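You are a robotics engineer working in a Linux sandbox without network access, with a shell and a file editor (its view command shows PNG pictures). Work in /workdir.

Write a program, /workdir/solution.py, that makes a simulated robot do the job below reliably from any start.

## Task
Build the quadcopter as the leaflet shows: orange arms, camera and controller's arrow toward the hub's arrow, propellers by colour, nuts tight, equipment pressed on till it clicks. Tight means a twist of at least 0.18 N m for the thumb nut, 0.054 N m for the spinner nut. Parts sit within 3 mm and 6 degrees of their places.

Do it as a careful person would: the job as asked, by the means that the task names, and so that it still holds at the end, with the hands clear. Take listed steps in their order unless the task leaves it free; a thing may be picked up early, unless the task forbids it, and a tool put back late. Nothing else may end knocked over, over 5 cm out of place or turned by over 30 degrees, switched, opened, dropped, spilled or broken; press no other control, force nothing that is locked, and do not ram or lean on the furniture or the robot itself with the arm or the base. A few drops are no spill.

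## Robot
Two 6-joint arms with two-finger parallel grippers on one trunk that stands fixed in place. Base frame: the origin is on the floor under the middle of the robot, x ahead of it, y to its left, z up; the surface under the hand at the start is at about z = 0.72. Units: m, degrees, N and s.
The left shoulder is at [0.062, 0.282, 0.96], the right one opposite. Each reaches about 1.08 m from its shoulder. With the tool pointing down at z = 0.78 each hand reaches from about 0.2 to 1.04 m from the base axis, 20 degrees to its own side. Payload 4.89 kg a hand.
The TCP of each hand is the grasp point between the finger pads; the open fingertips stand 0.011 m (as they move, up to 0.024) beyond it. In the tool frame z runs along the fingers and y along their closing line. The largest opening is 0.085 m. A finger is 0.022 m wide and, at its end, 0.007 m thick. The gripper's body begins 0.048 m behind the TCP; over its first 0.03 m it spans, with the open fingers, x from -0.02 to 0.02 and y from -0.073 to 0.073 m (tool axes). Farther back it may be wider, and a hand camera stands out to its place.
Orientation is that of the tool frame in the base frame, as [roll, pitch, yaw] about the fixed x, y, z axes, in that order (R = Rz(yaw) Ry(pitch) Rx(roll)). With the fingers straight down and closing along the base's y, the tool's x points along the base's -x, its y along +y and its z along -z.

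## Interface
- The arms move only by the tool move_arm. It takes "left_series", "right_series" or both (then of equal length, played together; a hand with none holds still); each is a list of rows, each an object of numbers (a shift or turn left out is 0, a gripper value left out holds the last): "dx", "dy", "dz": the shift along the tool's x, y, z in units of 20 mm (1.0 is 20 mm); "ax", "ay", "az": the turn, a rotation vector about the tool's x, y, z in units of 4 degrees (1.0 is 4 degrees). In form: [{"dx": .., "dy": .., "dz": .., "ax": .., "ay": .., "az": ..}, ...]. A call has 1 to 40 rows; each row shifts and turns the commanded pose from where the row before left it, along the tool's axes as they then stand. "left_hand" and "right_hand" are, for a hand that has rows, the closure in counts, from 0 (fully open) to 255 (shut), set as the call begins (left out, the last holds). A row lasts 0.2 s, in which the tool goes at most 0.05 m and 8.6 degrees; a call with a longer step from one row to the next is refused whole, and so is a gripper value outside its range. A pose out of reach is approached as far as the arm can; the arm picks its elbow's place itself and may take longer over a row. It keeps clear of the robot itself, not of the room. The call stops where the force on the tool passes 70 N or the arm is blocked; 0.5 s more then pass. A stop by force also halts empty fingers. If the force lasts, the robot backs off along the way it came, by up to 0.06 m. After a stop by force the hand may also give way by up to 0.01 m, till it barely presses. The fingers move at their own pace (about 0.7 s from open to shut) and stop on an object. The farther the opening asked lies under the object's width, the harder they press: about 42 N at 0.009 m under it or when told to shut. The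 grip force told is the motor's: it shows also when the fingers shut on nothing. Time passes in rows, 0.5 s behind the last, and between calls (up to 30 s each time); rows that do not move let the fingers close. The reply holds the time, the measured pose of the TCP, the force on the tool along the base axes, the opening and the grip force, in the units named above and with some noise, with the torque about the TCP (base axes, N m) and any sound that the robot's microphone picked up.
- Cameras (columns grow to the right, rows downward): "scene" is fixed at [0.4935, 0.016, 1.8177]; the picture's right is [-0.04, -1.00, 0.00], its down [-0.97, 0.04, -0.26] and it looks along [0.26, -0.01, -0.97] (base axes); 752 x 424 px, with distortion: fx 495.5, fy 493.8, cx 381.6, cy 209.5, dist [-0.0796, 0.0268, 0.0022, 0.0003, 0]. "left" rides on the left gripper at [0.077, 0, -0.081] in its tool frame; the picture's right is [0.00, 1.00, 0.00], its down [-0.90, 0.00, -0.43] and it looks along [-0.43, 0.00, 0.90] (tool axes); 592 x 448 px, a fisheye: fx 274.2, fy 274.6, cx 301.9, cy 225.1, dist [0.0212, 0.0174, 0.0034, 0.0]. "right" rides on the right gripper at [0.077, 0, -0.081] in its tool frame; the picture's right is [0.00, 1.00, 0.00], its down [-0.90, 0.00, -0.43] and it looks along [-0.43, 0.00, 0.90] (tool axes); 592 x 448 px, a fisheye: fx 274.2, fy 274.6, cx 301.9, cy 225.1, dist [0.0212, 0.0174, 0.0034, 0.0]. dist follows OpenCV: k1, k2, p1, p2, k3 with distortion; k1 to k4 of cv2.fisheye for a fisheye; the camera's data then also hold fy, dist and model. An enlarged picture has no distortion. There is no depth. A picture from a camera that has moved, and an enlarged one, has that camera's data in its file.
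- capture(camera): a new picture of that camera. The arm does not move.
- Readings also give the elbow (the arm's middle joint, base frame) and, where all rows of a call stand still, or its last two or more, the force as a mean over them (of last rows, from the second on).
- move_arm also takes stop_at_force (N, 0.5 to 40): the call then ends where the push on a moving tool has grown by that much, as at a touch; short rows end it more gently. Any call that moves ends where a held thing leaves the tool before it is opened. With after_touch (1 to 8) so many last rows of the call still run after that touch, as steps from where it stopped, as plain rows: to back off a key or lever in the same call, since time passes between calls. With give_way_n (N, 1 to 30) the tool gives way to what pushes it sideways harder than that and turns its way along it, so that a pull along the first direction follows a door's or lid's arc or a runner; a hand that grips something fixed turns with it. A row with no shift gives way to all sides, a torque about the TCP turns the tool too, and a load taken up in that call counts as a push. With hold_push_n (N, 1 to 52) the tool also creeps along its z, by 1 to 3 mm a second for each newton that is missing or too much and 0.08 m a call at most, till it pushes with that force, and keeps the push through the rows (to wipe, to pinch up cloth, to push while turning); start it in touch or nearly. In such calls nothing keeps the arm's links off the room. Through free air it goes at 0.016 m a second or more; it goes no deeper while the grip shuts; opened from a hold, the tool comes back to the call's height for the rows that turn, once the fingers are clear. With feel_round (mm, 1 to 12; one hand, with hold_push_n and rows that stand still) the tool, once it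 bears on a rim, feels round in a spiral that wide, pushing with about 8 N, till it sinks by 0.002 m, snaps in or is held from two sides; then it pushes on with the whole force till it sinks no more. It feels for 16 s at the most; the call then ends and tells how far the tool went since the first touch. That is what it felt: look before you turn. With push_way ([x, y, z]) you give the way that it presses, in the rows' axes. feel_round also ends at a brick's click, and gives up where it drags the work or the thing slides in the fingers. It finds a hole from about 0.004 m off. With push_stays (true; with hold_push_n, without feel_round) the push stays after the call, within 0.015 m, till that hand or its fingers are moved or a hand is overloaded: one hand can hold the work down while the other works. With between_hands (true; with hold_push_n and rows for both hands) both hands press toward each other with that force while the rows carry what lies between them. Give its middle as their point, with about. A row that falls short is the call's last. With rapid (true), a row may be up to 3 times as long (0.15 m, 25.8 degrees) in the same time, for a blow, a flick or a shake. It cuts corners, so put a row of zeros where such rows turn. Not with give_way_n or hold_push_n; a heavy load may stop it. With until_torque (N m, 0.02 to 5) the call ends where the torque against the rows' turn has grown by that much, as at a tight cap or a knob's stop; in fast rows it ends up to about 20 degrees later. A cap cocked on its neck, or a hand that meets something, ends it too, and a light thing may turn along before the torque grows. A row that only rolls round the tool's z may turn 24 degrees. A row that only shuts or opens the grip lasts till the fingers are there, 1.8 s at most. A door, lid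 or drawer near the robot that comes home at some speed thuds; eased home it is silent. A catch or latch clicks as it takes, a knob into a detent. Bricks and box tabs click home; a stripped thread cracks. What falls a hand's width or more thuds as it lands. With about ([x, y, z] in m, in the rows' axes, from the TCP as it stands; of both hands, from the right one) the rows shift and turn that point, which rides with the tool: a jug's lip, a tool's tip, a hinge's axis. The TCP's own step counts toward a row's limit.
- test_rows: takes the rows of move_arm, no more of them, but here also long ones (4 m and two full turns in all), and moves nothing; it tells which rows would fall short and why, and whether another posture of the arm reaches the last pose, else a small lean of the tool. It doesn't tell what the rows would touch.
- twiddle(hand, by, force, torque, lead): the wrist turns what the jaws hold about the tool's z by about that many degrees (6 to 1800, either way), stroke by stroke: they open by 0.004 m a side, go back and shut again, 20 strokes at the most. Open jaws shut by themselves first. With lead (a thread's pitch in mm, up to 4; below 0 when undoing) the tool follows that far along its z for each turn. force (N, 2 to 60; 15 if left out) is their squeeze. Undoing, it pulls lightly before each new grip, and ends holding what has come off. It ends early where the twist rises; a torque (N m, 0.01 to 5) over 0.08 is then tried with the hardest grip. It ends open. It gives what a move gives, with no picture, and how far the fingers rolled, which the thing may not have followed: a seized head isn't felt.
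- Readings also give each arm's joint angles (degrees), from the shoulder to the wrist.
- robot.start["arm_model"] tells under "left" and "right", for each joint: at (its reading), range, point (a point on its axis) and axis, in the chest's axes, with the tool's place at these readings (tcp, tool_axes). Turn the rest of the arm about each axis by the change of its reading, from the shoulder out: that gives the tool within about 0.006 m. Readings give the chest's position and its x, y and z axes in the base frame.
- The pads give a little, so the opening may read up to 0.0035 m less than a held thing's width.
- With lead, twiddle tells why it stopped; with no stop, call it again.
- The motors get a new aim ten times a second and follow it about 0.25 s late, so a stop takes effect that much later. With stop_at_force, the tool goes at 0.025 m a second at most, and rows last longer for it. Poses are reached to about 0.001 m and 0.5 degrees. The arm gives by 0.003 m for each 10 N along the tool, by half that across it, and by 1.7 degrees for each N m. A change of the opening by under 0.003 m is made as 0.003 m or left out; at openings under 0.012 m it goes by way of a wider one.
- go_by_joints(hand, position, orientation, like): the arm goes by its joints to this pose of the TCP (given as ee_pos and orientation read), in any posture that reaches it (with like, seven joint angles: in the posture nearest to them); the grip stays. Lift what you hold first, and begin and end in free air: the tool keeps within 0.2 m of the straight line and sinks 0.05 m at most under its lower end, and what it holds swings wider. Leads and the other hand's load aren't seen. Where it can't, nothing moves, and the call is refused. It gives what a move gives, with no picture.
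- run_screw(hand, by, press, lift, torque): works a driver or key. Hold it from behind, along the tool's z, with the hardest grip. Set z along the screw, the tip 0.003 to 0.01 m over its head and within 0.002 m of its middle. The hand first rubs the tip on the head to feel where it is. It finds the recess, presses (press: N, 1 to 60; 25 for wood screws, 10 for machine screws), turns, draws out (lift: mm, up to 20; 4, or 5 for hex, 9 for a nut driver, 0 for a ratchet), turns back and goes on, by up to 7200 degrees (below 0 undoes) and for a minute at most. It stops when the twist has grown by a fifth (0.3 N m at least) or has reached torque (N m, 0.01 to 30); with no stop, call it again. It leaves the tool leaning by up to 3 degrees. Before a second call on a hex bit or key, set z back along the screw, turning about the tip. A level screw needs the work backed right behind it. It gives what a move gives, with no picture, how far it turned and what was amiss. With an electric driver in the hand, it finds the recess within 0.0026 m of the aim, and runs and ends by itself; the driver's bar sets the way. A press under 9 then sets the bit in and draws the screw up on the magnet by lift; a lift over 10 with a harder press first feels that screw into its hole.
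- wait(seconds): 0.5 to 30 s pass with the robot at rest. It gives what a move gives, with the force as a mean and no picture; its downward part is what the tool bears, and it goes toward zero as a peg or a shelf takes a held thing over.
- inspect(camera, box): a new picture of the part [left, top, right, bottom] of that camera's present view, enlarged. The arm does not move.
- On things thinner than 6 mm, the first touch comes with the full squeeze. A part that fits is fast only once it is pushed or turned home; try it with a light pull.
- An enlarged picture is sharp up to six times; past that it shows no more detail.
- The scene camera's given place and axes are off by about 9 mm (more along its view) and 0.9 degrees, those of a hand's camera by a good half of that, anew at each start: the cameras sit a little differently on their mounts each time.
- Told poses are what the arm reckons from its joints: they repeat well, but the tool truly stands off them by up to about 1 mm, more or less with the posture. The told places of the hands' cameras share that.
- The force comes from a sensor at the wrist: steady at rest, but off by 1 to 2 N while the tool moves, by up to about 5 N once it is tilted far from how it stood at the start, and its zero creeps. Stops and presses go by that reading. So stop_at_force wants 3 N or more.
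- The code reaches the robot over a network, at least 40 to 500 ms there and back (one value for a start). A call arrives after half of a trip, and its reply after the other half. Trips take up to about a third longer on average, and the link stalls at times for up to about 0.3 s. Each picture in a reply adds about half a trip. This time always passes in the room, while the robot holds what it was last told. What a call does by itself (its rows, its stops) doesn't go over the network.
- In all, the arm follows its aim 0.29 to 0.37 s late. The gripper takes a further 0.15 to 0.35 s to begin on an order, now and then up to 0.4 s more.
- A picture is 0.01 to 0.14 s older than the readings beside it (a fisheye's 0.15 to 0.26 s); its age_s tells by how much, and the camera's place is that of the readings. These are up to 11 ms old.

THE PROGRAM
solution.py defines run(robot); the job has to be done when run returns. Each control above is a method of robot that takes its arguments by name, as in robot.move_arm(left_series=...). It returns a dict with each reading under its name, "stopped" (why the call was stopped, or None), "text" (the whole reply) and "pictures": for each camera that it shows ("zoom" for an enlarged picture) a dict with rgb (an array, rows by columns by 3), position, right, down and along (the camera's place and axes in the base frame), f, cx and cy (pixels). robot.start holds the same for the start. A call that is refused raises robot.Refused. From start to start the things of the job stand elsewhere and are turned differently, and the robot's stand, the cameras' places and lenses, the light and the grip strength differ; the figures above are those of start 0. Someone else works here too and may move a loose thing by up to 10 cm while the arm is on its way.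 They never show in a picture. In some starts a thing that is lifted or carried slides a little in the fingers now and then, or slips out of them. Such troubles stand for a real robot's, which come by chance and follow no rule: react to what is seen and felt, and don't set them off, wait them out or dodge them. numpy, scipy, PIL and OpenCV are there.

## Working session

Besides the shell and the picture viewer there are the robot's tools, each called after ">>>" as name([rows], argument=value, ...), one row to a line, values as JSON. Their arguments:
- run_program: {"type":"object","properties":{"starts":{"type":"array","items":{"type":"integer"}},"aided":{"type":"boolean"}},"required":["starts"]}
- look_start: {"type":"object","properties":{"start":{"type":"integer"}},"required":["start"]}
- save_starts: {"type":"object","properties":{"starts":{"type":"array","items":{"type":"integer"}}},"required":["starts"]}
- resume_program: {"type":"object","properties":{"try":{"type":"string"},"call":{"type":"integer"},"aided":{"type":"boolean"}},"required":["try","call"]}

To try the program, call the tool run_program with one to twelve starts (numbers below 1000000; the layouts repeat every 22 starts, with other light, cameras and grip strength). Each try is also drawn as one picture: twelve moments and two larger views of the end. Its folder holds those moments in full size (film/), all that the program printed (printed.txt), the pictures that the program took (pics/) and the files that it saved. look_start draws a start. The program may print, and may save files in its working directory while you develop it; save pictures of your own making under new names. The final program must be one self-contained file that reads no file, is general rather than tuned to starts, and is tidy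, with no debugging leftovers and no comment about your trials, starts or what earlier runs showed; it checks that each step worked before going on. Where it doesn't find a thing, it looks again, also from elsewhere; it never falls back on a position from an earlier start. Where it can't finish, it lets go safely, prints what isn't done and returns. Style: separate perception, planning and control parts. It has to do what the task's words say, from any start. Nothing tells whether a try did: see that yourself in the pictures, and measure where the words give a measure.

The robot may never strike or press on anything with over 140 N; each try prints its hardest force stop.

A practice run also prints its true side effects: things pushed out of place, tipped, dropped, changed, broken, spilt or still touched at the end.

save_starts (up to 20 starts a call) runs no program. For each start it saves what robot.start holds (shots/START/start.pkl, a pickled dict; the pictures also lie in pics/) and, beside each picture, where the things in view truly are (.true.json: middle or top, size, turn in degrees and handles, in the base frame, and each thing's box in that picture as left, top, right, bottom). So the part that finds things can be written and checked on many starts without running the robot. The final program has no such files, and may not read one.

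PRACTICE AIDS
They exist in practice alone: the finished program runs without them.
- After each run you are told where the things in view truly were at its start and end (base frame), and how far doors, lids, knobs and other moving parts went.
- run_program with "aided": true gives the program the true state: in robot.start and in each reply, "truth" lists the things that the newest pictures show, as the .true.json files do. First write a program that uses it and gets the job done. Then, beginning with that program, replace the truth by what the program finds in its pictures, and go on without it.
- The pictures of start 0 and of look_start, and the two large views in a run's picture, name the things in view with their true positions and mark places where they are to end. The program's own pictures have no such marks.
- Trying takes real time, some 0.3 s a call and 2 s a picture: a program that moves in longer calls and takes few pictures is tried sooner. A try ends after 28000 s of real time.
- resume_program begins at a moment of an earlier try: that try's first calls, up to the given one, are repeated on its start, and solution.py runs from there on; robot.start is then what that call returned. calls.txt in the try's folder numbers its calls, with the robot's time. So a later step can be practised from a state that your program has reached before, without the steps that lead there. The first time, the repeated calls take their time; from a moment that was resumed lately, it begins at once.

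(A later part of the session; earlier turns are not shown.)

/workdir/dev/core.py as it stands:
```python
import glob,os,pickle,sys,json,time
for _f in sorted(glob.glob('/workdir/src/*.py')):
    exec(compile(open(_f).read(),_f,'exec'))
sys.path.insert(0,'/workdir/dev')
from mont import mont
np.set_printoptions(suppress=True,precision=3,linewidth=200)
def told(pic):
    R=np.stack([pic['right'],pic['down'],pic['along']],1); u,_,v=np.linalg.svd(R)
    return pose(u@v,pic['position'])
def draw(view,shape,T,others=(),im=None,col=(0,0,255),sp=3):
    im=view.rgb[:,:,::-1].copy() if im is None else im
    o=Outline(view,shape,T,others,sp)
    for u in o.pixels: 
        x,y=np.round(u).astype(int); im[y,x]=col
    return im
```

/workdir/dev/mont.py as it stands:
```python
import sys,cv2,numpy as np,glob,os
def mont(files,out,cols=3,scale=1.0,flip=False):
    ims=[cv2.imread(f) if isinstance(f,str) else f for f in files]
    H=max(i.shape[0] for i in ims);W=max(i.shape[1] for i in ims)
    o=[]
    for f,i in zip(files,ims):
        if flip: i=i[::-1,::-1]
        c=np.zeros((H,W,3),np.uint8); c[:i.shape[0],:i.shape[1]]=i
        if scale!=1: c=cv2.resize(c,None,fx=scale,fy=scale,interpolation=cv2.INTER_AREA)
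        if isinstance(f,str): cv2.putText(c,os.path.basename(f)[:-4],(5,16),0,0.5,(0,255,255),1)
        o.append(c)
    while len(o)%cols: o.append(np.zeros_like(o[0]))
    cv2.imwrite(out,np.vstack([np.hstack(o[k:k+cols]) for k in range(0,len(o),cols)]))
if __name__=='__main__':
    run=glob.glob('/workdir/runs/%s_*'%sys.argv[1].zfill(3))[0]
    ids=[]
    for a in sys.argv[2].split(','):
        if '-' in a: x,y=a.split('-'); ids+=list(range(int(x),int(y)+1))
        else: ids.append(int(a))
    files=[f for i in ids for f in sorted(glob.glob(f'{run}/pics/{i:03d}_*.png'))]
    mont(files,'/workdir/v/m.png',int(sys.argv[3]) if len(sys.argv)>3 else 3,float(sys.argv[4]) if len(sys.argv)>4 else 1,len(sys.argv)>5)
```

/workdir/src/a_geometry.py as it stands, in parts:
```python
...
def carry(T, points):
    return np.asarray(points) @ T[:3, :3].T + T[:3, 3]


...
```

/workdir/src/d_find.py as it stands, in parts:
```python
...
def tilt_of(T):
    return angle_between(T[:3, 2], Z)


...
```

View /workdir/v/m.png

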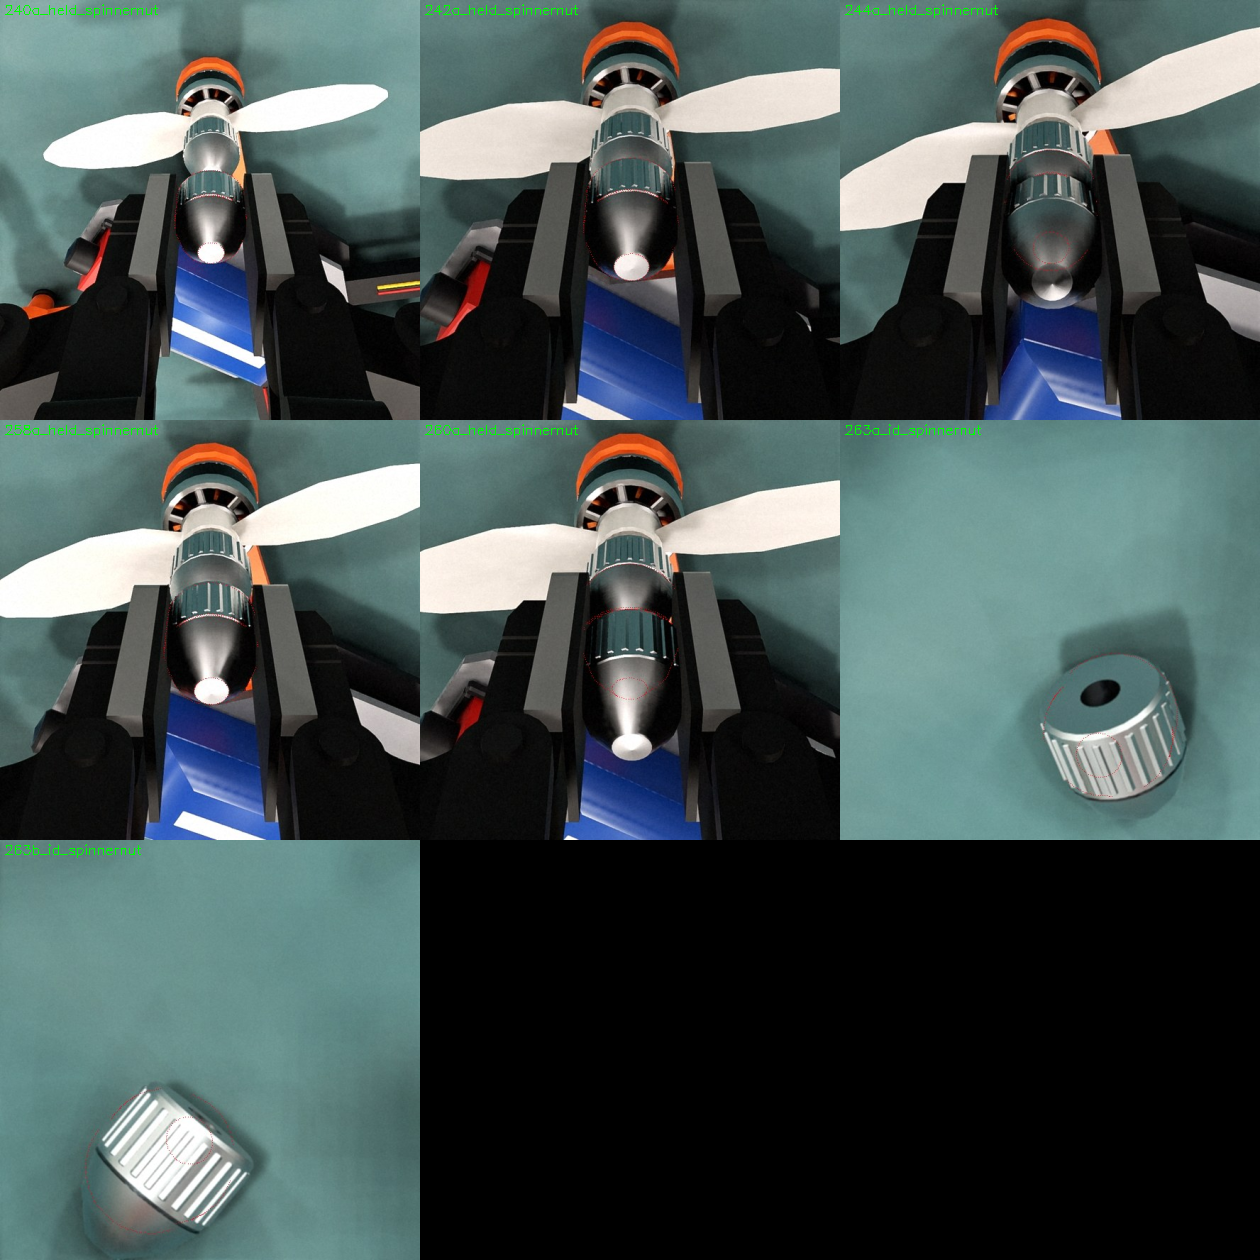

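```bash
cd /workdir && s=37; grep -n "DROP\|SLIDE" runs/023_start$s/log.txt; n=$(grep -n "DROP" runs/023_start$s/log.txt | tail -1 | cut -d: -f1); sed -n "$((n)),$((n+40))p" runs/023_start$s/log.txt | grep -v "follow\|STEP" | cut -c1-165; echo; sed -n '/^ 969 /,$p' runs/023_start28/log.txt | grep -v "follow\|STEP" | cut -c1-165 | head -16; cd dev; python3 -c "
from core import *
for k in dict.fromkeys(s.kind for s in STEPS): print(k.name,[(round(tilt_of(r)),round(1000*carry(r,k.shape.points)[:,2].max())) for r in k.rests])"
```

```text
51: 122  322 DROP orange arm r 65 z 42
104: 227  566 DROP thumb nut r 104 z 62
213: 456 1235 DROP mast r 104 z 75
 456 1235 DROP mast r 104 z 75
 457 1237 SETBACK dropped True
 483 1278    stock True missing [] cpu5
 487 1293    identify mast #125 q0.04 at [879.6 -544.0 730.3] moved [5.3 5.4 -12.3] tr [331.2 -458.7 -45.4] y0 t83/0 cpu1
 487 1293    locate mast #126 q0.00 at [935.1 -617.6 746.8] tr [352.1 -495.1 -38.7] y0 t104/0 cpu2
 487 1293 SETBACK the mast is not where it was seen True
 512 1338    stock True missing [] cpu6
 516 1354    identify spinner nut #130 q0.44 at [916.4 -574.7 729.0] moved [0.8 -1.9 -1.9] tr - cpu1
 520 1365    identify mast #131 q0.03 at [876.1 -545.6 730.3] moved [6.9 6.9 -12.3] tr [328.9 -459.2 -45.4] y0 t83/0 cpu2
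 520 1365    locate mast #132 q0.00 at [946.4 -644.3 721.6] tr [366.5 -526.6 -40.2] y0 t49/0 cpu2
 520 1365 SETBACK the mast is not where it was seen True
 545 1406    stock True missing [] cpu6
 549 1422    identify spinner nut #136 q0.42 at [916.5 -574.8 729.0] moved [-0.1 -2.3 -1.9] tr - cpu1
 553 1432    identify mast #137 q0.04 at [879.9 -543.8 730.3] moved [13.4 11.1 -12.3] tr [331.4 -458.6 -45.4] y0 t83/0 cpu1
 553 1432    locate mast #138 q0.00 at [928.1 -599.1 773.7] tr [381.7 -487.0 -20.3] y0 t125/0 cpu1
 553 1432 SETBACK the mast is not where it was seen True
 578 1474    stock True missing [] cpu6
 582 1489    identify mast #142 q0.04 at [879.0 -542.9 730.3] moved [9.1 -10.6 -12.3] tr [330.5 -457.9 -45.4] y0 t83/0 cpu1
 582 1489    locate mast #143 q0.20 at [899.7 -626.6 746.3] tr [343.7 -499.5 -39.0] y0 t104/0 cpu2
 582 1489 SETBACK the mast is not where it was seen True
 607 1534    stock True missing [] cpu6
 611 1548    identify mast #147 q0.11 at [565.5 -99.9 720.0] moved [-14.5 3.8 -0.0] tr [-0.5 4.1 -33.0] y0 t0/0 cpu1
 611 1548    locate mast #148 q0.13 at [588.2 -53.5 728.3] tr [9.1 29.6 -42.7] y0 t72/0 cpu2
 611 1548 SETBACK the mast is not where it was seen True

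 969 2836    identify spinner nut #263 q0.19 at [617.9 264.0 720.0] moved [7.9 14.0 0.0] tr - cpu2
 969 2836    locate spinner nut #264 q0.22 at [616.4 265.0 721.6] tr - cpu2
 969 2836    identify spinner nut #265 q0.24 at [619.9 266.9 720.0] moved [1.7 1.9 -1.4] tr - cpu1
 969 2836   TAKE spinner nut left [0.0 0.0 2.0] lean 0/0 skew 0 open 34 to [510.3 -50.6 782.8] t0
 971 2847    reach_for spinnernut #266 q0.14 [-2.7 -0.8 -0.0] [0.0 0.0 -3.0] tr -
 971 2847 SETBACK the spinner nut is not where it was seen False
 975 2856    identify spinner nut #267 q0.21 at [614.9 261.9 729.0] moved [2.4 3.1 -1.9] tr - cpu1
 975 2856    locate spinner nut #268 q0.21 at [616.3 265.0 721.4] tr - cpu2
 975 2856    identify spinner nut #269 q0.21 at [614.8 262.0 729.0] moved [4.1 4.5 -3.0] tr - cpu1
 975 2856   TAKE spinner nut left [2.1 0.0 11.2] lean 30/60 skew 0 open 34 to [610.0 250.0 720.0] t0
 977 2876    reach_for spinnernut #270 q0.19 [-3.7 -3.1 -0.0] [0.0 -0.0 2.8] tr -
 980 2883    shut 17.9 F [-0.2 -1.0 1.6]
 981 2883    sight_grip spinnernut #271 q0.18 [3.0 3.0 -0.0] [-0.1 0.1 -0.3] tr -
 984 2892    held #272 q0.24 [0.5 -0.2 2.1] [-1.3 -12.0 10.8] tr - SLID
 987 2898    lower from [-0.6 0.0 10.6] to [-0.6 0.0 8.1] touch F [-0.5 -0.7 2.6]
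 990 2904 SETBACK the left hand did not get where it should False
hub [(0, 47)]
orange arm [(11, 71), (90, 28), (90, 28)]
black arm [(11, 71), (90, 28), (90, 28)]
top deck [(0, 16)]
thumb nut [(0, 13), (90, 26), (180, 13)]
camera [(0, 22), (29, 27), (45, 30), (45, 30), (45, 33), (90, 22), (90, 22), (90, 29), (90, 29), (135, 30), (135, 30), (135, 30), (180, 22)]
battery [(0, 22), (89, 31), (180, 22)]
controller [(0, 15), (90, 28), (90, 28), (90, 28), (90, 28), (179, 15)]
canopy [(0, 28), (90, 44), (137, 44), (180, 28)]
mast [(0, 52), (83, 32), (180, 52)]
green propeller [(0, 11), (71, 20), (112, 20), (180, 11)]
white propeller [(0, 11), (71, 20), (112, 20), (180, 11)]
spinner nut [(0, 22), (90, 18), (180, 22)]
```

```bash
cd /workdir && grep -n "DROP\|SLIDE" runs/023_start29/log.txt runs/023_start32/log.txt | cut -c1-120; grep -B7 -A3 "did not get" runs/023_start29/log.txt | grep -v "follow\|STEP" | cut -c1-175;  echo; grep -B9 -A4 "did not get" runs/023_start32/log.txt | grep -v "follow\|STEP" | cut -c1-175
```

```text
runs/023_start29/log.txt:75: 173  508 DROP black arm r 90 z 47
runs/023_start29/log.txt:114: 256  727 DROP thumb nut r 72 z 70
runs/023_start29/log.txt:156: 354 1204 DROP camera r 101 z 54
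runs/023_start29/log.txt:205: 504 1583 DROP battery r 24 z 81
runs/023_start29/log.txt:267: 647 1956 DROP canopy r 6 z 87
runs/023_start29/log.txt:376: 875 2568 DROP white propeller r 112 z 115
runs/023_start32/log.txt:216: 471 1209 DROP mast r 105 z 73
runs/023_start32/log.txt:265: 585 1436 DROP green propeller r 111 z 101
 425 1390     move_arm ['heard: snap']
 426 1391    press 26 True sank 1.1 F [0.1 1.3 1.1]
 430 1399    sight_anchors topdeck #101 q0.64 [0.3 -0.4 -0.3] [0.0 0.0 0.2] tr [-0.8 0.3 -0.3] y0 t0/0
 430 1399    sits camera #102 q0.67 [-0.0 0.1 0.1] [0.0 0.0 -0.1] tr [0.1 0.7 -0.2] y0 t0/0
 430 1399 DONE 7 h0 a-2 a-2 a0 a2 d0
 434 1414    STOPPED move_arm stopped in row 13 (right hand): the arm was blocked (forearm on something outside); the commanded pose is now the measured one
 434 1414 SETBACK the right hand did not get where it should True
 436 1418    STOPPED move_arm stopped in row 3 (right hand): the arm was blocked (forearm on something outside); the commanded pose is now the measured one
 459 1463    stock True missing [] cpu8
 463 1482    STOPPED move_arm stopped in row 2 (right hand): the arm was blocked (forearm on something outside); the commanded pose is now the measured one
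 463 1482 SETBACK the right hand did not get where it should True
 465 1485    STOPPED move_arm stopped in row 3 (right hand): the arm was blocked (forearm on something outside); the commanded pose is now the measured one

 246  571    sight_anchors topdeck #67 q0.60 [-1.1 0.6 -1.1] [-0.0 0.0 -0.0] tr [-1.2 -0.3 -0.3] y0 t0/0
 248  574    held #68 q0.49 [-0.2 -0.0 0.2] [-0.0 -0.5 -9.9] tr [0.2 0.7 -0.9] y0 t1/0 
 248  574    sight_anchors topdeck #69 q0.56 [0.5 0.3 -0.5] [-0.0 0.0 -0.0] tr [-0.7 0.0 -0.8] y0 t0/0
 250  578    lower from [-0.4 0.0 16.6] to [-0.5 -0.3 6.4] touch F [-0.1 1.2 1.4]
 251  632    twiddle 2 720 [0.0 0.3 -2.0] F [-0.2 0.6 0.3] open 38.0
 252  633    steady ('[-90.9 0.0 13.9]', 'lean 45', 'roll -30') cpu0.5
 255  643    sight_anchors topdeck #70 q0.55 [0.5 -0.4 1.4] [0.0 0.0 -1.3] tr [-0.2 -0.4 0.6] y-0 t0/0
 258  649    shut 48.1 F [-2.3 0.0 0.3]
 260  696    twiddle 2 720 [0.8 1.0 -2.2] F [-1.4 0.9 1.2] open 38.9
 261  698 SETBACK the right hand did not get where it should False
 289  748    stock True missing [] cpu7
```

```bash
cd /workdir; ls; wc -l src/*.py
```

```text
dev
pics
runs
shots
solution.py
src
start0
v
   240 src/a_geometry.py
   108 src/b_parts.py
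   152 src/bb_kinds.py
   300 src/c_view.py
   358 src/d_find.py
    78 src/da_stray.py
   175 src/dd_bench.py
    74 src/e_linkage.py
   443 src/f_plan.py
   155 src/g_hand.py
   548 src/h_build.py
  2631 total
```

```bash
cd /workdir; cat src/a_geometry.py src/b_parts.py src/bb_kinds.py
```

```text
"""Builds the small quadcopter of the leaflet with two arms.

The file has four parts: the parts' shapes, perception (pictures to poses), planning (grasps,
free places, arm postures) and control (motions and the building steps).  Lengths are in metres
and angles in degrees; only the shapes are written in millimetres.  A pose is a 4 x 4 matrix.
"""
import contextlib
import dataclasses
import functools
import itertools

import cv2
import numpy as np
from scipy import ndimage
from scipy.optimize import least_squares
from scipy.spatial import ConvexHull, cKDTree
from scipy.spatial.distance import cdist
from scipy.spatial.transform import Rotation

MM = 0.001
X, Y, Z = np.eye(3)


# ======================================================================================
# Geometry
# ======================================================================================

def pose(rotation=np.eye(3), place=(0.0, 0.0, 0.0)):
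    T = np.eye(4)
    T[:3, :3], T[:3, 3] = rotation, place
    return T


def shift(*by):
    return pose(place=by[0] if len(by) == 1 else by)


def turn(axis, degrees=1.0):
    return pose(cv2.Rodrigues(np.radians(degrees) * np.asarray(axis, float))[0])


def inverse(T):
    return np.linalg.inv(T)


def carry(T, points):
    return np.asarray(points) @ T[:3, :3].T + T[:3, 3]


def unit(v):
    return v / np.maximum(np.linalg.norm(v, axis=-1, keepdims=True), 1e-12)


def length(v):
    return float(np.linalg.norm(v))


def rotation_vector(T):
    return Rotation.from_matrix(T[:3, :3]).as_rotvec(degrees=True)


def angle_between(a, b):
    return float(np.degrees(np.arccos(np.clip(unit(a) @ unit(b), -1, 1))))


def bearing(v):
    return float(np.degrees(np.arctan2(v[1], v[0])))


def wrap(degrees, period=360.0):
    return (degrees + period / 2) % period - period / 2


def about(point, T):
    """The motion T, with its turn taken about a point."""
    return shift(point) @ T @ shift(-np.asarray(point))


def nudge(step):
    """A small motion from a shift and a rotation vector in radians."""
    return pose(cv2.Rodrigues(np.asarray(step[3:6], float))[0], step[:3])


def swing(a, b):
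    """The least turn that takes direction a to direction b."""
    axis = np.cross(a, b)
    if length(axis) < 1e-9:
        axis = np.cross(a, X if abs(unit(a)[0]) < 0.9 else Y)
    return turn(unit(axis), angle_between(a, b))


def is_near(A, B, distance, degrees):
    return length(A[:3, 3] - B[:3, 3]) < distance and length(rotation_vector(inverse(A) @ B)) < degrees


def between(A, B, share):
    T = A @ turn(rotation_vector(inverse(A) @ B), share)
    T[:3, 3] = A[:3, 3] + share * (B[:3, 3] - A[:3, 3])
    return T


# ======================================================================================
# Shapes: every part is a union of convex, coloured solids
# ======================================================================================

COLOURS = dict(table=(133, 175, 175), dark=(70, 70, 76), black=(25, 25, 28), steel=(175, 178, 182),
               grey=(200, 200, 205), white=(245, 245, 245), orange=(250, 130, 50),
               yellow=(240, 215, 45), brass=(190, 165, 40), red=(215, 45, 45),
               blue=(35, 95, 205), purple=(120, 60, 185), green=(60, 160, 80), wood=(230, 185, 115),
               chrome=(175, 178, 182))
COLOUR = {name: i for i, name in enumerate(COLOURS)}
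MIRRORED = np.array([COLOUR['table'], COLOUR['steel'], COLOUR['white']])


class Solid:
    def __init__(self, points, colour):
        self.points, self.colour = np.asarray(points, float), colour
        hull = ConvexHull(self.points)
        corners = self.points[hull.simplices] - self.points[0]
        self.volume = hull.volume
        self.centroid = self.points[0] + np.average(corners.sum(1) / 4, 0, abs(np.linalg.det(corners)))
        self.planes = hull.equations[np.unique(hull.equations.round(6), axis=0, return_index=True)[1]]
        self.middle = (self.points.min(0) + self.points.max(0)) / 2
        self.radius = np.linalg.norm(self.points - self.middle, axis=1).max()
        facet, corner = np.nonzero(hull.neighbors > np.arange(len(hull.neighbors))[:, None])
        ends = np.stack([hull.simplices[facet, (corner + k) % 3] for k in (1, 2)], 1)
        sides = hull.equations[np.stack([facet, hull.neighbors[facet, corner]], 1), :3]
        bent = (sides[:, 0] * sides[:, 1]).sum(1) < 0.99999
        self.ends, self.sides = ends[bent], sides[bent]

    def moved(self, T):
        return Solid(carry(T, self.points), self.colour)


def prism(outline, low, high, colour):
    return Solid([(x * MM, y * MM, z * MM) for z in (low, high) for x, y in outline], colour)


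def mirrored(half):
    return list(half) + [(x, -y) for x, y in half if y]


def block(x0, x1, y0, y1, low, high, colour):
    return prism([(x0, y0), (x1, y0), (x1, y1), (x0, y1)], low, high, colour)


def stack(levels, colour, x=0.0):
    """A solid through rectangles (half length, half width, height)."""
    return Solid([((x + i * a) * MM, j * b * MM, z * MM) for a, b, z in levels
                  for i in (-1, 1) for j in (-1, 1)], colour)


def lathe(profile, colour, x=0.0, y=0.0, facets=None):
    """A solid of revolution through (radius, height) pairs."""
    facets = facets or (16 if profile[0][0] < 4.5 else 28)
    a = np.arange(facets) * 2 * np.pi / facets
    grow = 1 + 3.3 / facets ** 2
    return Solid(np.vstack([np.stack([x + grow * r * np.cos(a), y + grow * r * np.sin(a), z + 0 * a], 1)
                            for r, z in profile]) * MM, colour)


def hole(radius, top, x=0.0, y=0.0):
    return lathe([(radius, top - 0.2), (radius, top + 0.03)], 'black', x, y)


class Shape:
    def __init__(self, solids):
        self.solids = solids
        self.points = np.vstack([s.points for s in solids])
        first = np.cumsum([0] + [len(s.points) for s in solids])
        self.ends = np.vstack([s.ends + k for s, k in zip(solids, first)])
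        self.sides = np.vstack([s.sides for s in solids])
        self.sharp = (self.sides[:, 0] * self.sides[:, 1]).sum(1) < 0.8
        self.middles = np.array([s.middle for s in solids])
        self.radii = np.array([s.radius for s in solids])
        self.centroid = np.average([s.centroid for s in solids], 0, [s.volume for s in solids])
        self.middle = (self.points.min(0) + self.points.max(0)) / 2
        self.radius = np.linalg.norm(self.points - self.middle, axis=1).max()

    def wire(self):
        """Points along all edges, at most one in each 2 mm cube."""
        a, b = self.points[self.ends[:, 0]], self.points[self.ends[:, 1]]
        points = np.vstack([np.linspace(p, q, 2 + int(length(q - p) / (2 * MM))) for p, q in zip(a, b)])
        return points[np.unique(np.floor(points / (2 * MM)), axis=0, return_index=True)[1]]

    def from_above(self, T, spacing):
        """The top surface of the placed shape on a grid: points and their colours."""
        placed = carry(T, self.points)
        low, high = np.floor(placed.min(0) / spacing), np.ceil(placed.max(0) / spacing)
        cells = np.mgrid[low[0]:high[0] + 1, low[1]:high[1] + 1, :1].reshape(3, -1).T * spacing
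        cells[:, 2] = placed[:, 2].mean()
        eye = carry(T, self.middle) + 100 * Z
        rays = unit(cells - eye)
        far, colour, _, _ = cast([(self, T)], eye, rays)
        hit = np.isfinite(far)
        return eye + rays[hit] * far[hit, None], colour[hit]

    def holds(self, points, depth):
        """Which points lie inside, deeper than some depth."""
        outside = [(points @ solid.planes[:, :3].T + solid.planes[:, 3]).max(1) for solid in self.solids]
        return np.min(outside, 0) < -depth

    def cast(self, origin, rays):
        """Distance, colour and normal of the first surface that each unit ray meets."""
        far, colour, normal = np.full(len(rays), np.inf), np.zeros(len(rays), int), np.zeros((len(rays), 3))
        to = self.middles - origin
        near = (to * to).sum(1) - (rays @ to.T) ** 2 < self.radii ** 2
        for k in np.nonzero(near.any(0))[0]:
            solid, which = self.solids[k], np.nonzero(near[:, k])[0]
            slope = rays[which] @ solid.planes[:, :3].T
            t = -(solid.planes[:, :3] @ origin + solid.planes[:, 3]) / np.where(slope == 0, 1e-12, slope)
            entry = np.where(slope < 0, t, -np.inf)
            face, t_in = entry.argmax(1), entry.max(1)
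            hit = (t_in < np.where(slope >= 0, t, np.inf).min(1)) & (t_in > 0) & (t_in < far[which])
            which = which[hit]
            far[which], colour[which], normal[which] = t_in[hit], COLOUR[solid.colour], solid.planes[face[hit], :3]
        return far, colour, normal


def cast(bodies, origin, rays):
    """Casts rays at placed shapes; also tells which of them each ray meets (-1: none).

    Chrome takes the colour of what it mirrors: the table below, or the bright ceiling.
    """
    n = len(rays)
    far, colour, normal, owner = np.full(n, np.inf), np.zeros(n, int), np.zeros((n, 3)), np.full(n, -1)
    for k, (shape, T) in enumerate(bodies):
        local, ways = carry(inverse(T), origin), rays @ T[:3, :3]
        to = shape.middle - local
        which = np.nonzero(to @ to - (ways @ to) ** 2 < shape.radius ** 2)[0]
        if len(which):
            t, c, m = shape.cast(local, ways[which])
            hit = t < far[which]
            which = which[hit]
            far[which], colour[which], normal[which], owner[which] = t[hit], c[hit], m[hit] @ T[:3, :3].T, k
    chrome = colour == COLOUR['chrome']
    rise = rays[chrome, 2] - 2 * (rays[chrome] * normal[chrome]).sum(1) * normal[chrome, 2]
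    colour[chrome] = MIRRORED[np.digitize(rise, (-0.35, 0.3))]
    return far, colour, normal, owner


def hub_shape():
    corners = [(i * a, j * b) for a, b in ((55.43, 22.96), (22.96, 55.43)) for i in (-1, 1) for j in (-1, 1)]
    solids = [prism(corners, 15, 19, 'dark'), prism(mirrored([(33.9, 11.2), (52.2, 0)]), 18.9, 19.2, 'orange'),
              lathe([(2.92, 19), (2.92, 35.4), (1.85, 38)], 'brass', 0, 36), lathe([(30, 0), (30, 15)], 'black'),
              lathe([(2.9, 19), (2.9, 30.2)], 'black'), lathe([(2.9, 30.2), (2.9, 45.5), (2, 47)], 'steel')]
    for r, i, j in itertools.product((28, 46), (-0.7071, 0.7071), (-0.7071, 0.7071)):
        solids += [lathe([(2.46, 19), (2.46, 26.1), (1.31, 28.2)], 'black', i * r, j * r),
                   lathe([(1.31, 28), (1.31, 28.23)], 'steel', i * r, j * r)]
    return Shape(solids)


def arm_shape(colour):
    rings = [(7, 0, 4.2, 'black'), (14, 19, 29, colour), (12.9, 29, 31.8, 'steel'), (12.9, 31.8, 41.9, 'black'),
             (12.9, 41.9, 47.4, 'steel'), (8, 47.4, 50.1, 'steel')]
    return Shape([prism(mirrored([(-10, 7), (-8, 9), (97, 9)]), 19, 29, colour), hole(2.82, 29), hole(2.82, 29, 18),
                  lathe([(6.6, 4.2), (8.7, 19)], colour, 97), hole(11.1, 47.4, 97),
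                  lathe([(2.5, 50.1), (2.5, 69.5), (1.47, 71)], 'steel', 97)]
                 + [lathe([(r, low), (r, high)], c, 97) for r, low, high, c in rings]
                 + [block(39, 85, y - 1, y + 1, 29, 29.8, c) for y, c in ((2, 'yellow'), (0, 'black'), (-2, 'red'))])


def deck_shape():
    solids = [prism(mirrored([(98, 18), (92, 24), (-88, 24), (-112, 12)]), 0, 4.1, 'grey'),
              prism(mirrored([(48, 24), (22, 48), (-22, 48), (-48, 24)]), 0, 4.1, 'grey'),
              hole(3.25, 4.1), hole(3.25, 4.1, 0, 36), lathe([(2.9, 4.1), (2.9, 14), (1.8, 16)], 'dark', -98)]
    for x, a, b, wall in ((44, 14.6, 14.6, 4), (81, 9.6, 11.6, 3), (-52.5, 28.6, 15.6, 3)):
        for s in (-1, 1):
            solids += [block(x - a - wall, x + a + wall, s * b, s * (b + wall), 4.1, 7.1, 'dark'),
                       block(x + s * a, x + s * (a + wall), -b, b, 4.1, 7.1, 'dark')]
    return Shape(solids)


def thumb_nut_shape():
    return Shape([lathe([(13, 0), (13, 12), (12.2, 12.8)], 'brass'), hole(3.28, 12.8)])


def case(a, b, height, colour):
    """A box with bevelled top and bottom, by its half length, half width and height."""
    return stack([(a - 0.8, b - 0.8, 0), (a, b, 0.8), (a, b, height - 1), (a - 1, b - 1, height)], colour)


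def camera_shape():
    lens = lathe([(6.9, 9), (6.9, 19), (6.2, 19.75)], 'black').moved(shift(0, 0, 13 * MM) @ turn(Y, 90))
    return Shape([case(9.05, 11.05, 21.8, 'red'), lens])


def battery_shape():
    return Shape([case(28.05, 15.05, 21.8, 'yellow'), stack([(7.3, 15.25, 14), (7.3, 15.25, 22)], 'dark')])


def controller_shape():
    return Shape([case(14, 14, 14.6, 'purple'), prism(mirrored([(1.95, 6.1), (11.2, 0)]), 14.5, 14.95, 'white')])


def canopy_shape():
    return Shape([stack([(42.6, 21.9, 0), (42.6, 21.9, 19.7), (33.4, 13, 28)], 'blue'),
                  stack([(27, 3.5, 27.9), (27, 3.5, 28.2)], 'white')])


def mast_shape():
    return Shape([lathe([(10.3, 0), (10.3, 13.75)], 'black'), lathe([(3.9, 13.75), (3.9, 39.8)], 'black'),
                  lathe([(15.5, 39.8), (15.5, 48.7), (13, 51.9)], 'white')])


def propeller_shape(colour, twist):
    solids = [lathe([(7.4, 0), (7.4, 10.9)], colour), hole(2.75, 10.9)]
    widths = ((7, 4.4), (17, 7.85), (30, 9.26), (47, 7.87), (58, 5.2), (63.5, 1.6))
    for s in (-1, 1):
        solids.append(Solid([(s * r * MM, s * j * w * MM, (z + j * w * twist) * MM)
                             for r, w in widths for j in (-1, 1) for z in (5.3, 6.3)], colour))
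    return Shape(solids)


def spinner_shape():
    return Shape([lathe([(8.4, 0), (9, 0.8), (9, 11.5)], 'chrome'), lathe([(8.5, 11.5), (8.5, 11.9)], 'black'),
                  lathe([(9, 11.9), (7, 17.7), (3, 21.8)], 'chrome'), lathe([(2.7, -0.03), (2.7, 0.2)], 'black')])


LEAFLET = Shape([stack([(98, 212, 0), (3, 212, 285)], 'white', 98)])
PAD_WIDTH, WIDEST = 22 * MM, 85 * MM
CAMERA_MOUNT = pose(np.array([[0, 1, 0], [-0.9028, 0, -0.4301], [-0.4301, 0, 0.9028]]).T, (0.077, 0, -0.0813))


def tip_reach(opening):
    """How far the fingertips stand beyond the TCP."""
    openings, reaches = (0, 11, 21, 32, 40, 52, 68, 85), (23.9, 24.3, 24.1, 23.4, 22.5, 20.4, 16.7, 10.9)
    return MM * np.interp(opening / MM, openings, reaches)


@functools.lru_cache(None)
def finger_shape(millimetres):
    """Both fingers and the palm at an opening, in the tool frame."""
    y, tip = millimetres / 2, tip_reach(millimetres * MM) / MM
    links = ((14, y + 1, tip - 38), (14, y + 14, tip - 36), (14, y + 31, tip - 46), (19, y + 1, tip - 50),
             (19, 13, -85), (19, max(y + 33, 56), -95))
    solids = [block(-18, 18, -30, 30, -112, -50, 'black')]
    for s in (-1, 1):
        solids += [block(-11, 11, s * y, s * (y + 7.5), tip - 37.5, tip, 'steel'),
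                   block(-7.5, 7.5, s * (y + 7), s * (y + 13), tip - 40, tip - 6, 'black'),
                   Solid([(i * a * MM, s * b * MM, z * MM) for i in (-1, 1) for a, b, z in links], 'black')]
    return Shape(solids)


def wrist_solids():
    return [lathe([(38, -180), (38, -108)], 'black', facets=8), block(-57, -30, -20, 20, -133, -94, 'black'),
            block(36, 106, -16, 16, -126, -84, 'black'), lathe([(45, -242), (45, -180)], 'black', facets=8)]


# ======================================================================================
# The job: kinds of parts, how each is taken, and the leaflet's steps
# ======================================================================================

TABLE = 0.72
ROUND = range(0, 360, 15)


@dataclasses.dataclass
class Pinch:
    """A line on a part that the pads close on.  The frame's z runs along it and its y across the jaws.

    aside: how far from the pads' middles it may lie.
    """
    frame: np.ndarray
    half: float
    width: float
    seat_depths: tuple = ()
    rank: float = 2.0
    aside: float = 6 * MM


def pinches(width, low, high, bearings=(0, 180), x=0.0, tips=(), rank=0.0, aside=6.0):
    """Pinches on an upright line; the hand's camera lies toward the bearing.

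    tips: the heights of the fingertips at which the part can be put on, best first.  rank: a cost for taking it there.
    """
    middle = (low + high) / 2
    return [Pinch(shift(x * MM, 0, middle * MM) @ turn(Z, b), (high - low) / 2 * MM, width * MM,
                  tuple((middle - tip) * MM for tip in tips), rank, aside * MM) for b in bearings]


def end_pinches(height, half):
    """Pinches from a part's underside to its top."""
    return [Pinch(shift(0, 0, height / 2 * MM) @ turn(Y, b) @ turn(X, 90), half * MM, height * MM) for b in (0, 180)]


@dataclasses.dataclass
class Thread:
    """travel: from the first touch to the seat.  torque: what it is tightened with."""
    pitch: float
    travel: float
    torque: float


@dataclasses.dataclass(eq=False)
class Kind:
    """A kind of part.

    fold: how many turns about z look alike (0: round).  hover: the gap over the seat for aiming.
    focus: the radius of what is looked at for that.  lean: how far the hand may lean as it puts the part on.
    propped: poses on the wooden rests.
    """
    name: str
    shape: Shape
    fold: int
    pinches: list
    hover: float
    focus: float = 30 * MM
    lean: float = 0.0
    snaps: bool = False
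    thread: Thread = None
    propped: tuple = ()

    def rests(self):
        """The ways it can lie on the table, each centred on the origin; the most upright comes first."""
        points = self.shape.points
        planes = ConvexHull(points - self.shape.centroid).equations
        downs, heights = planes[:, :3], -planes[:, 3]
        stable = ((downs * heights[:, None]) @ downs.T - heights).max(1) < 1e-5
        stable &= (heights < 1.8 * heights.min() + 2 * MM) | (downs[:, 2] < -0.97)
        kept = []
        for down in downs[stable][np.argsort(heights[stable])]:
            down = down if self.fold else np.array([length(down[:2]), 0, down[2]])
            twins = [carry(turn(Z, 360 * k / max(self.fold, 1)), down) for k in range(max(self.fold, 1))]
            if all(angle_between(twin, other) > 25 for twin in twins for other in kept):
                kept.append(down)
        turns = [swing(down, -Z) for down in sorted(kept, key=lambda down: down[2])]
        return [shift(*-carry(R, self.shape.middle)[:2], -carry(R, points)[:, 2].min()) @ R for R in turns]

    def twins(self):
        return [turn(Z, a) for a in (np.arange(self.fold) * 360 / self.fold if self.fold else ROUND)]


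def arm_kind(name, colour):
    beam = [pinch for rank, x in enumerate((62, 68, 52))
            for pinch in pinches(18, 19, 29, (180,), x, (14, 18, 22), rank) + pinches(18, 19, 29, (0,), x, rank=rank)]
    return Kind(name, arm_shape(colour), 1, beam + pinches(25.8, 33, 47, ROUND, 97, rank=3), 13 * MM, 50 * MM,
                lean=30, propped=(shift(-50.5 * MM, 0, 0),))


def deck_kind():
    holds = pinches(5.8, 6, 14, ROUND[::2], -98, rank=5, aside=0)
    for x, inward, rank in ((-64, 0, 0), (64, 180, 0), (-76, 0, 1), (78, 180, 1)):
        holds += pinches(48, 0, 4.1, (inward,), x, (-1, 0.4, 1.4), rank, aside=10.5)
        holds += pinches(48, 0, 4.1, (inward + 180,), x, rank=rank, aside=10.5)
    on_holder = (shift(7 * MM, 0, 12 * MM),) + tuple(shift(7 * MM, 0, 11 * MM) @ turn(Y, a) for a in (-6, 6))
    return Kind('top deck', deck_shape(), 1, holds, 22 * MM, 80 * MM, lean=40, propped=on_holder)


def propeller_kind(colour, twist):
    return Kind(f'{colour} propeller', propeller_shape(colour, twist), 2, pinches(14.8, 0, 10.9, tips=(1.5,)), 24 * MM)


HUB = Kind('hub', hub_shape(), 1, pinches(5.8, 31, 45, ROUND, tips=(30, 34)), 10 * MM, 65 * MM, lean=30)
ORANGE_ARM, BLACK_ARM, DECK = arm_kind('orange arm', 'orange'), arm_kind('black arm', 'dark'), deck_kind()
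THUMB_NUT = Kind('thumb nut', thumb_nut_shape(), 0, pinches(25.5, 0, 12, ROUND, tips=(5,)) + end_pinches(12.8, 10),
                 16 * MM, thread=Thread(1.0 * MM, 5.7 * MM, 0.25))
CAMERA = Kind('camera', camera_shape(), 1, pinches(22, 0, 20, tips=(6,)) + pinches(28.8, 7, 18, (90, 270), 5.4)
              + end_pinches(21.8, 8), 7 * MM, snaps=True)
BATTERY = Kind('battery', battery_shape(), 2, pinches(30, 0, 20, tips=(6,)) + pinches(56, 0, 20, (90, 270))
               + end_pinches(21.8, 13), 7 * MM, 40 * MM, snaps=True)
CONTROLLER = Kind('controller', controller_shape(), 1, pinches(28, 0, 13, tips=(4.5,)) + pinches(28, 0, 13, (90, 270))
                  + end_pinches(14.8, 12), 7 * MM, snaps=True)
CANOPY = Kind('canopy', canopy_shape(), 2, pinches(43.8, 0, 20, tips=(5,)), 20 * MM, 55 * MM, snaps=True)
MAST = Kind('mast', mast_shape(), 0, pinches(31, 39.8, 48.7, ROUND, tips=(38,)) + pinches(20.6, 0, 13.7, ROUND, rank=2)
            + end_pinches(51.9, 9), 15 * MM, snaps=True)
GREEN_PROPELLER, WHITE_PROPELLER = propeller_kind('green', -0.3), propeller_kind('white', 0.3)
SPINNER = Kind('spinner nut', spinner_shape(), 0, pinches(18, 0, 11, ROUND, tips=(2,)) + end_pinches(21.8, 3),
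               12 * MM, thread=Thread(0.8 * MM, 4.85 * MM, 0.11))


@dataclasses.dataclass(eq=False)
class Step:
    """One part's place in the frame of the part that carries it; number is the leaflet's."""
    number: int
    kind: Kind
    carrier: 'Step' = None
    seat: np.ndarray = dataclasses.field(default_factory=pose)

    @property
    def on_hub(self):
        return self.carrier.on_hub @ self.seat if self.carrier else self.seat


def leaflet_steps():
    hub = Step(1, HUB)
    arms = [Step(2, ORANGE_ARM if abs(a) < 90 else BLACK_ARM, hub, turn(Z, a) @ shift(28 * MM, 0, 0))
            for a in (45, -135, -45, 135)]
    deck = Step(3, DECK, hub, shift(0, 0, 29 * MM))
    on_deck = [Step(number, kind, deck, shift(x * MM, 0, 4.1 * MM)) for number, kind, x in (
        (4, THUMB_NUT, 0), (5, CAMERA, 81), (5, BATTERY, -52.5), (5, CONTROLLER, 44), (6, CANOPY, 23), (7, MAST, -98))]
    propellers = [Step(8, kind, arm, shift(97 * MM, 0, 51.1 * MM) @ turn(Z, 90))
                  for arm, kind in zip(arms, 2 * [GREEN_PROPELLER] + 2 * [WHITE_PROPELLER])]
    spinners = [Step(9, SPINNER, arm, shift(97 * MM, 0, 62 * MM)) for arm in arms]
    return [hub, *arms, deck, *on_deck, *propellers, *spinners]


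STEPS = leaflet_steps()
```

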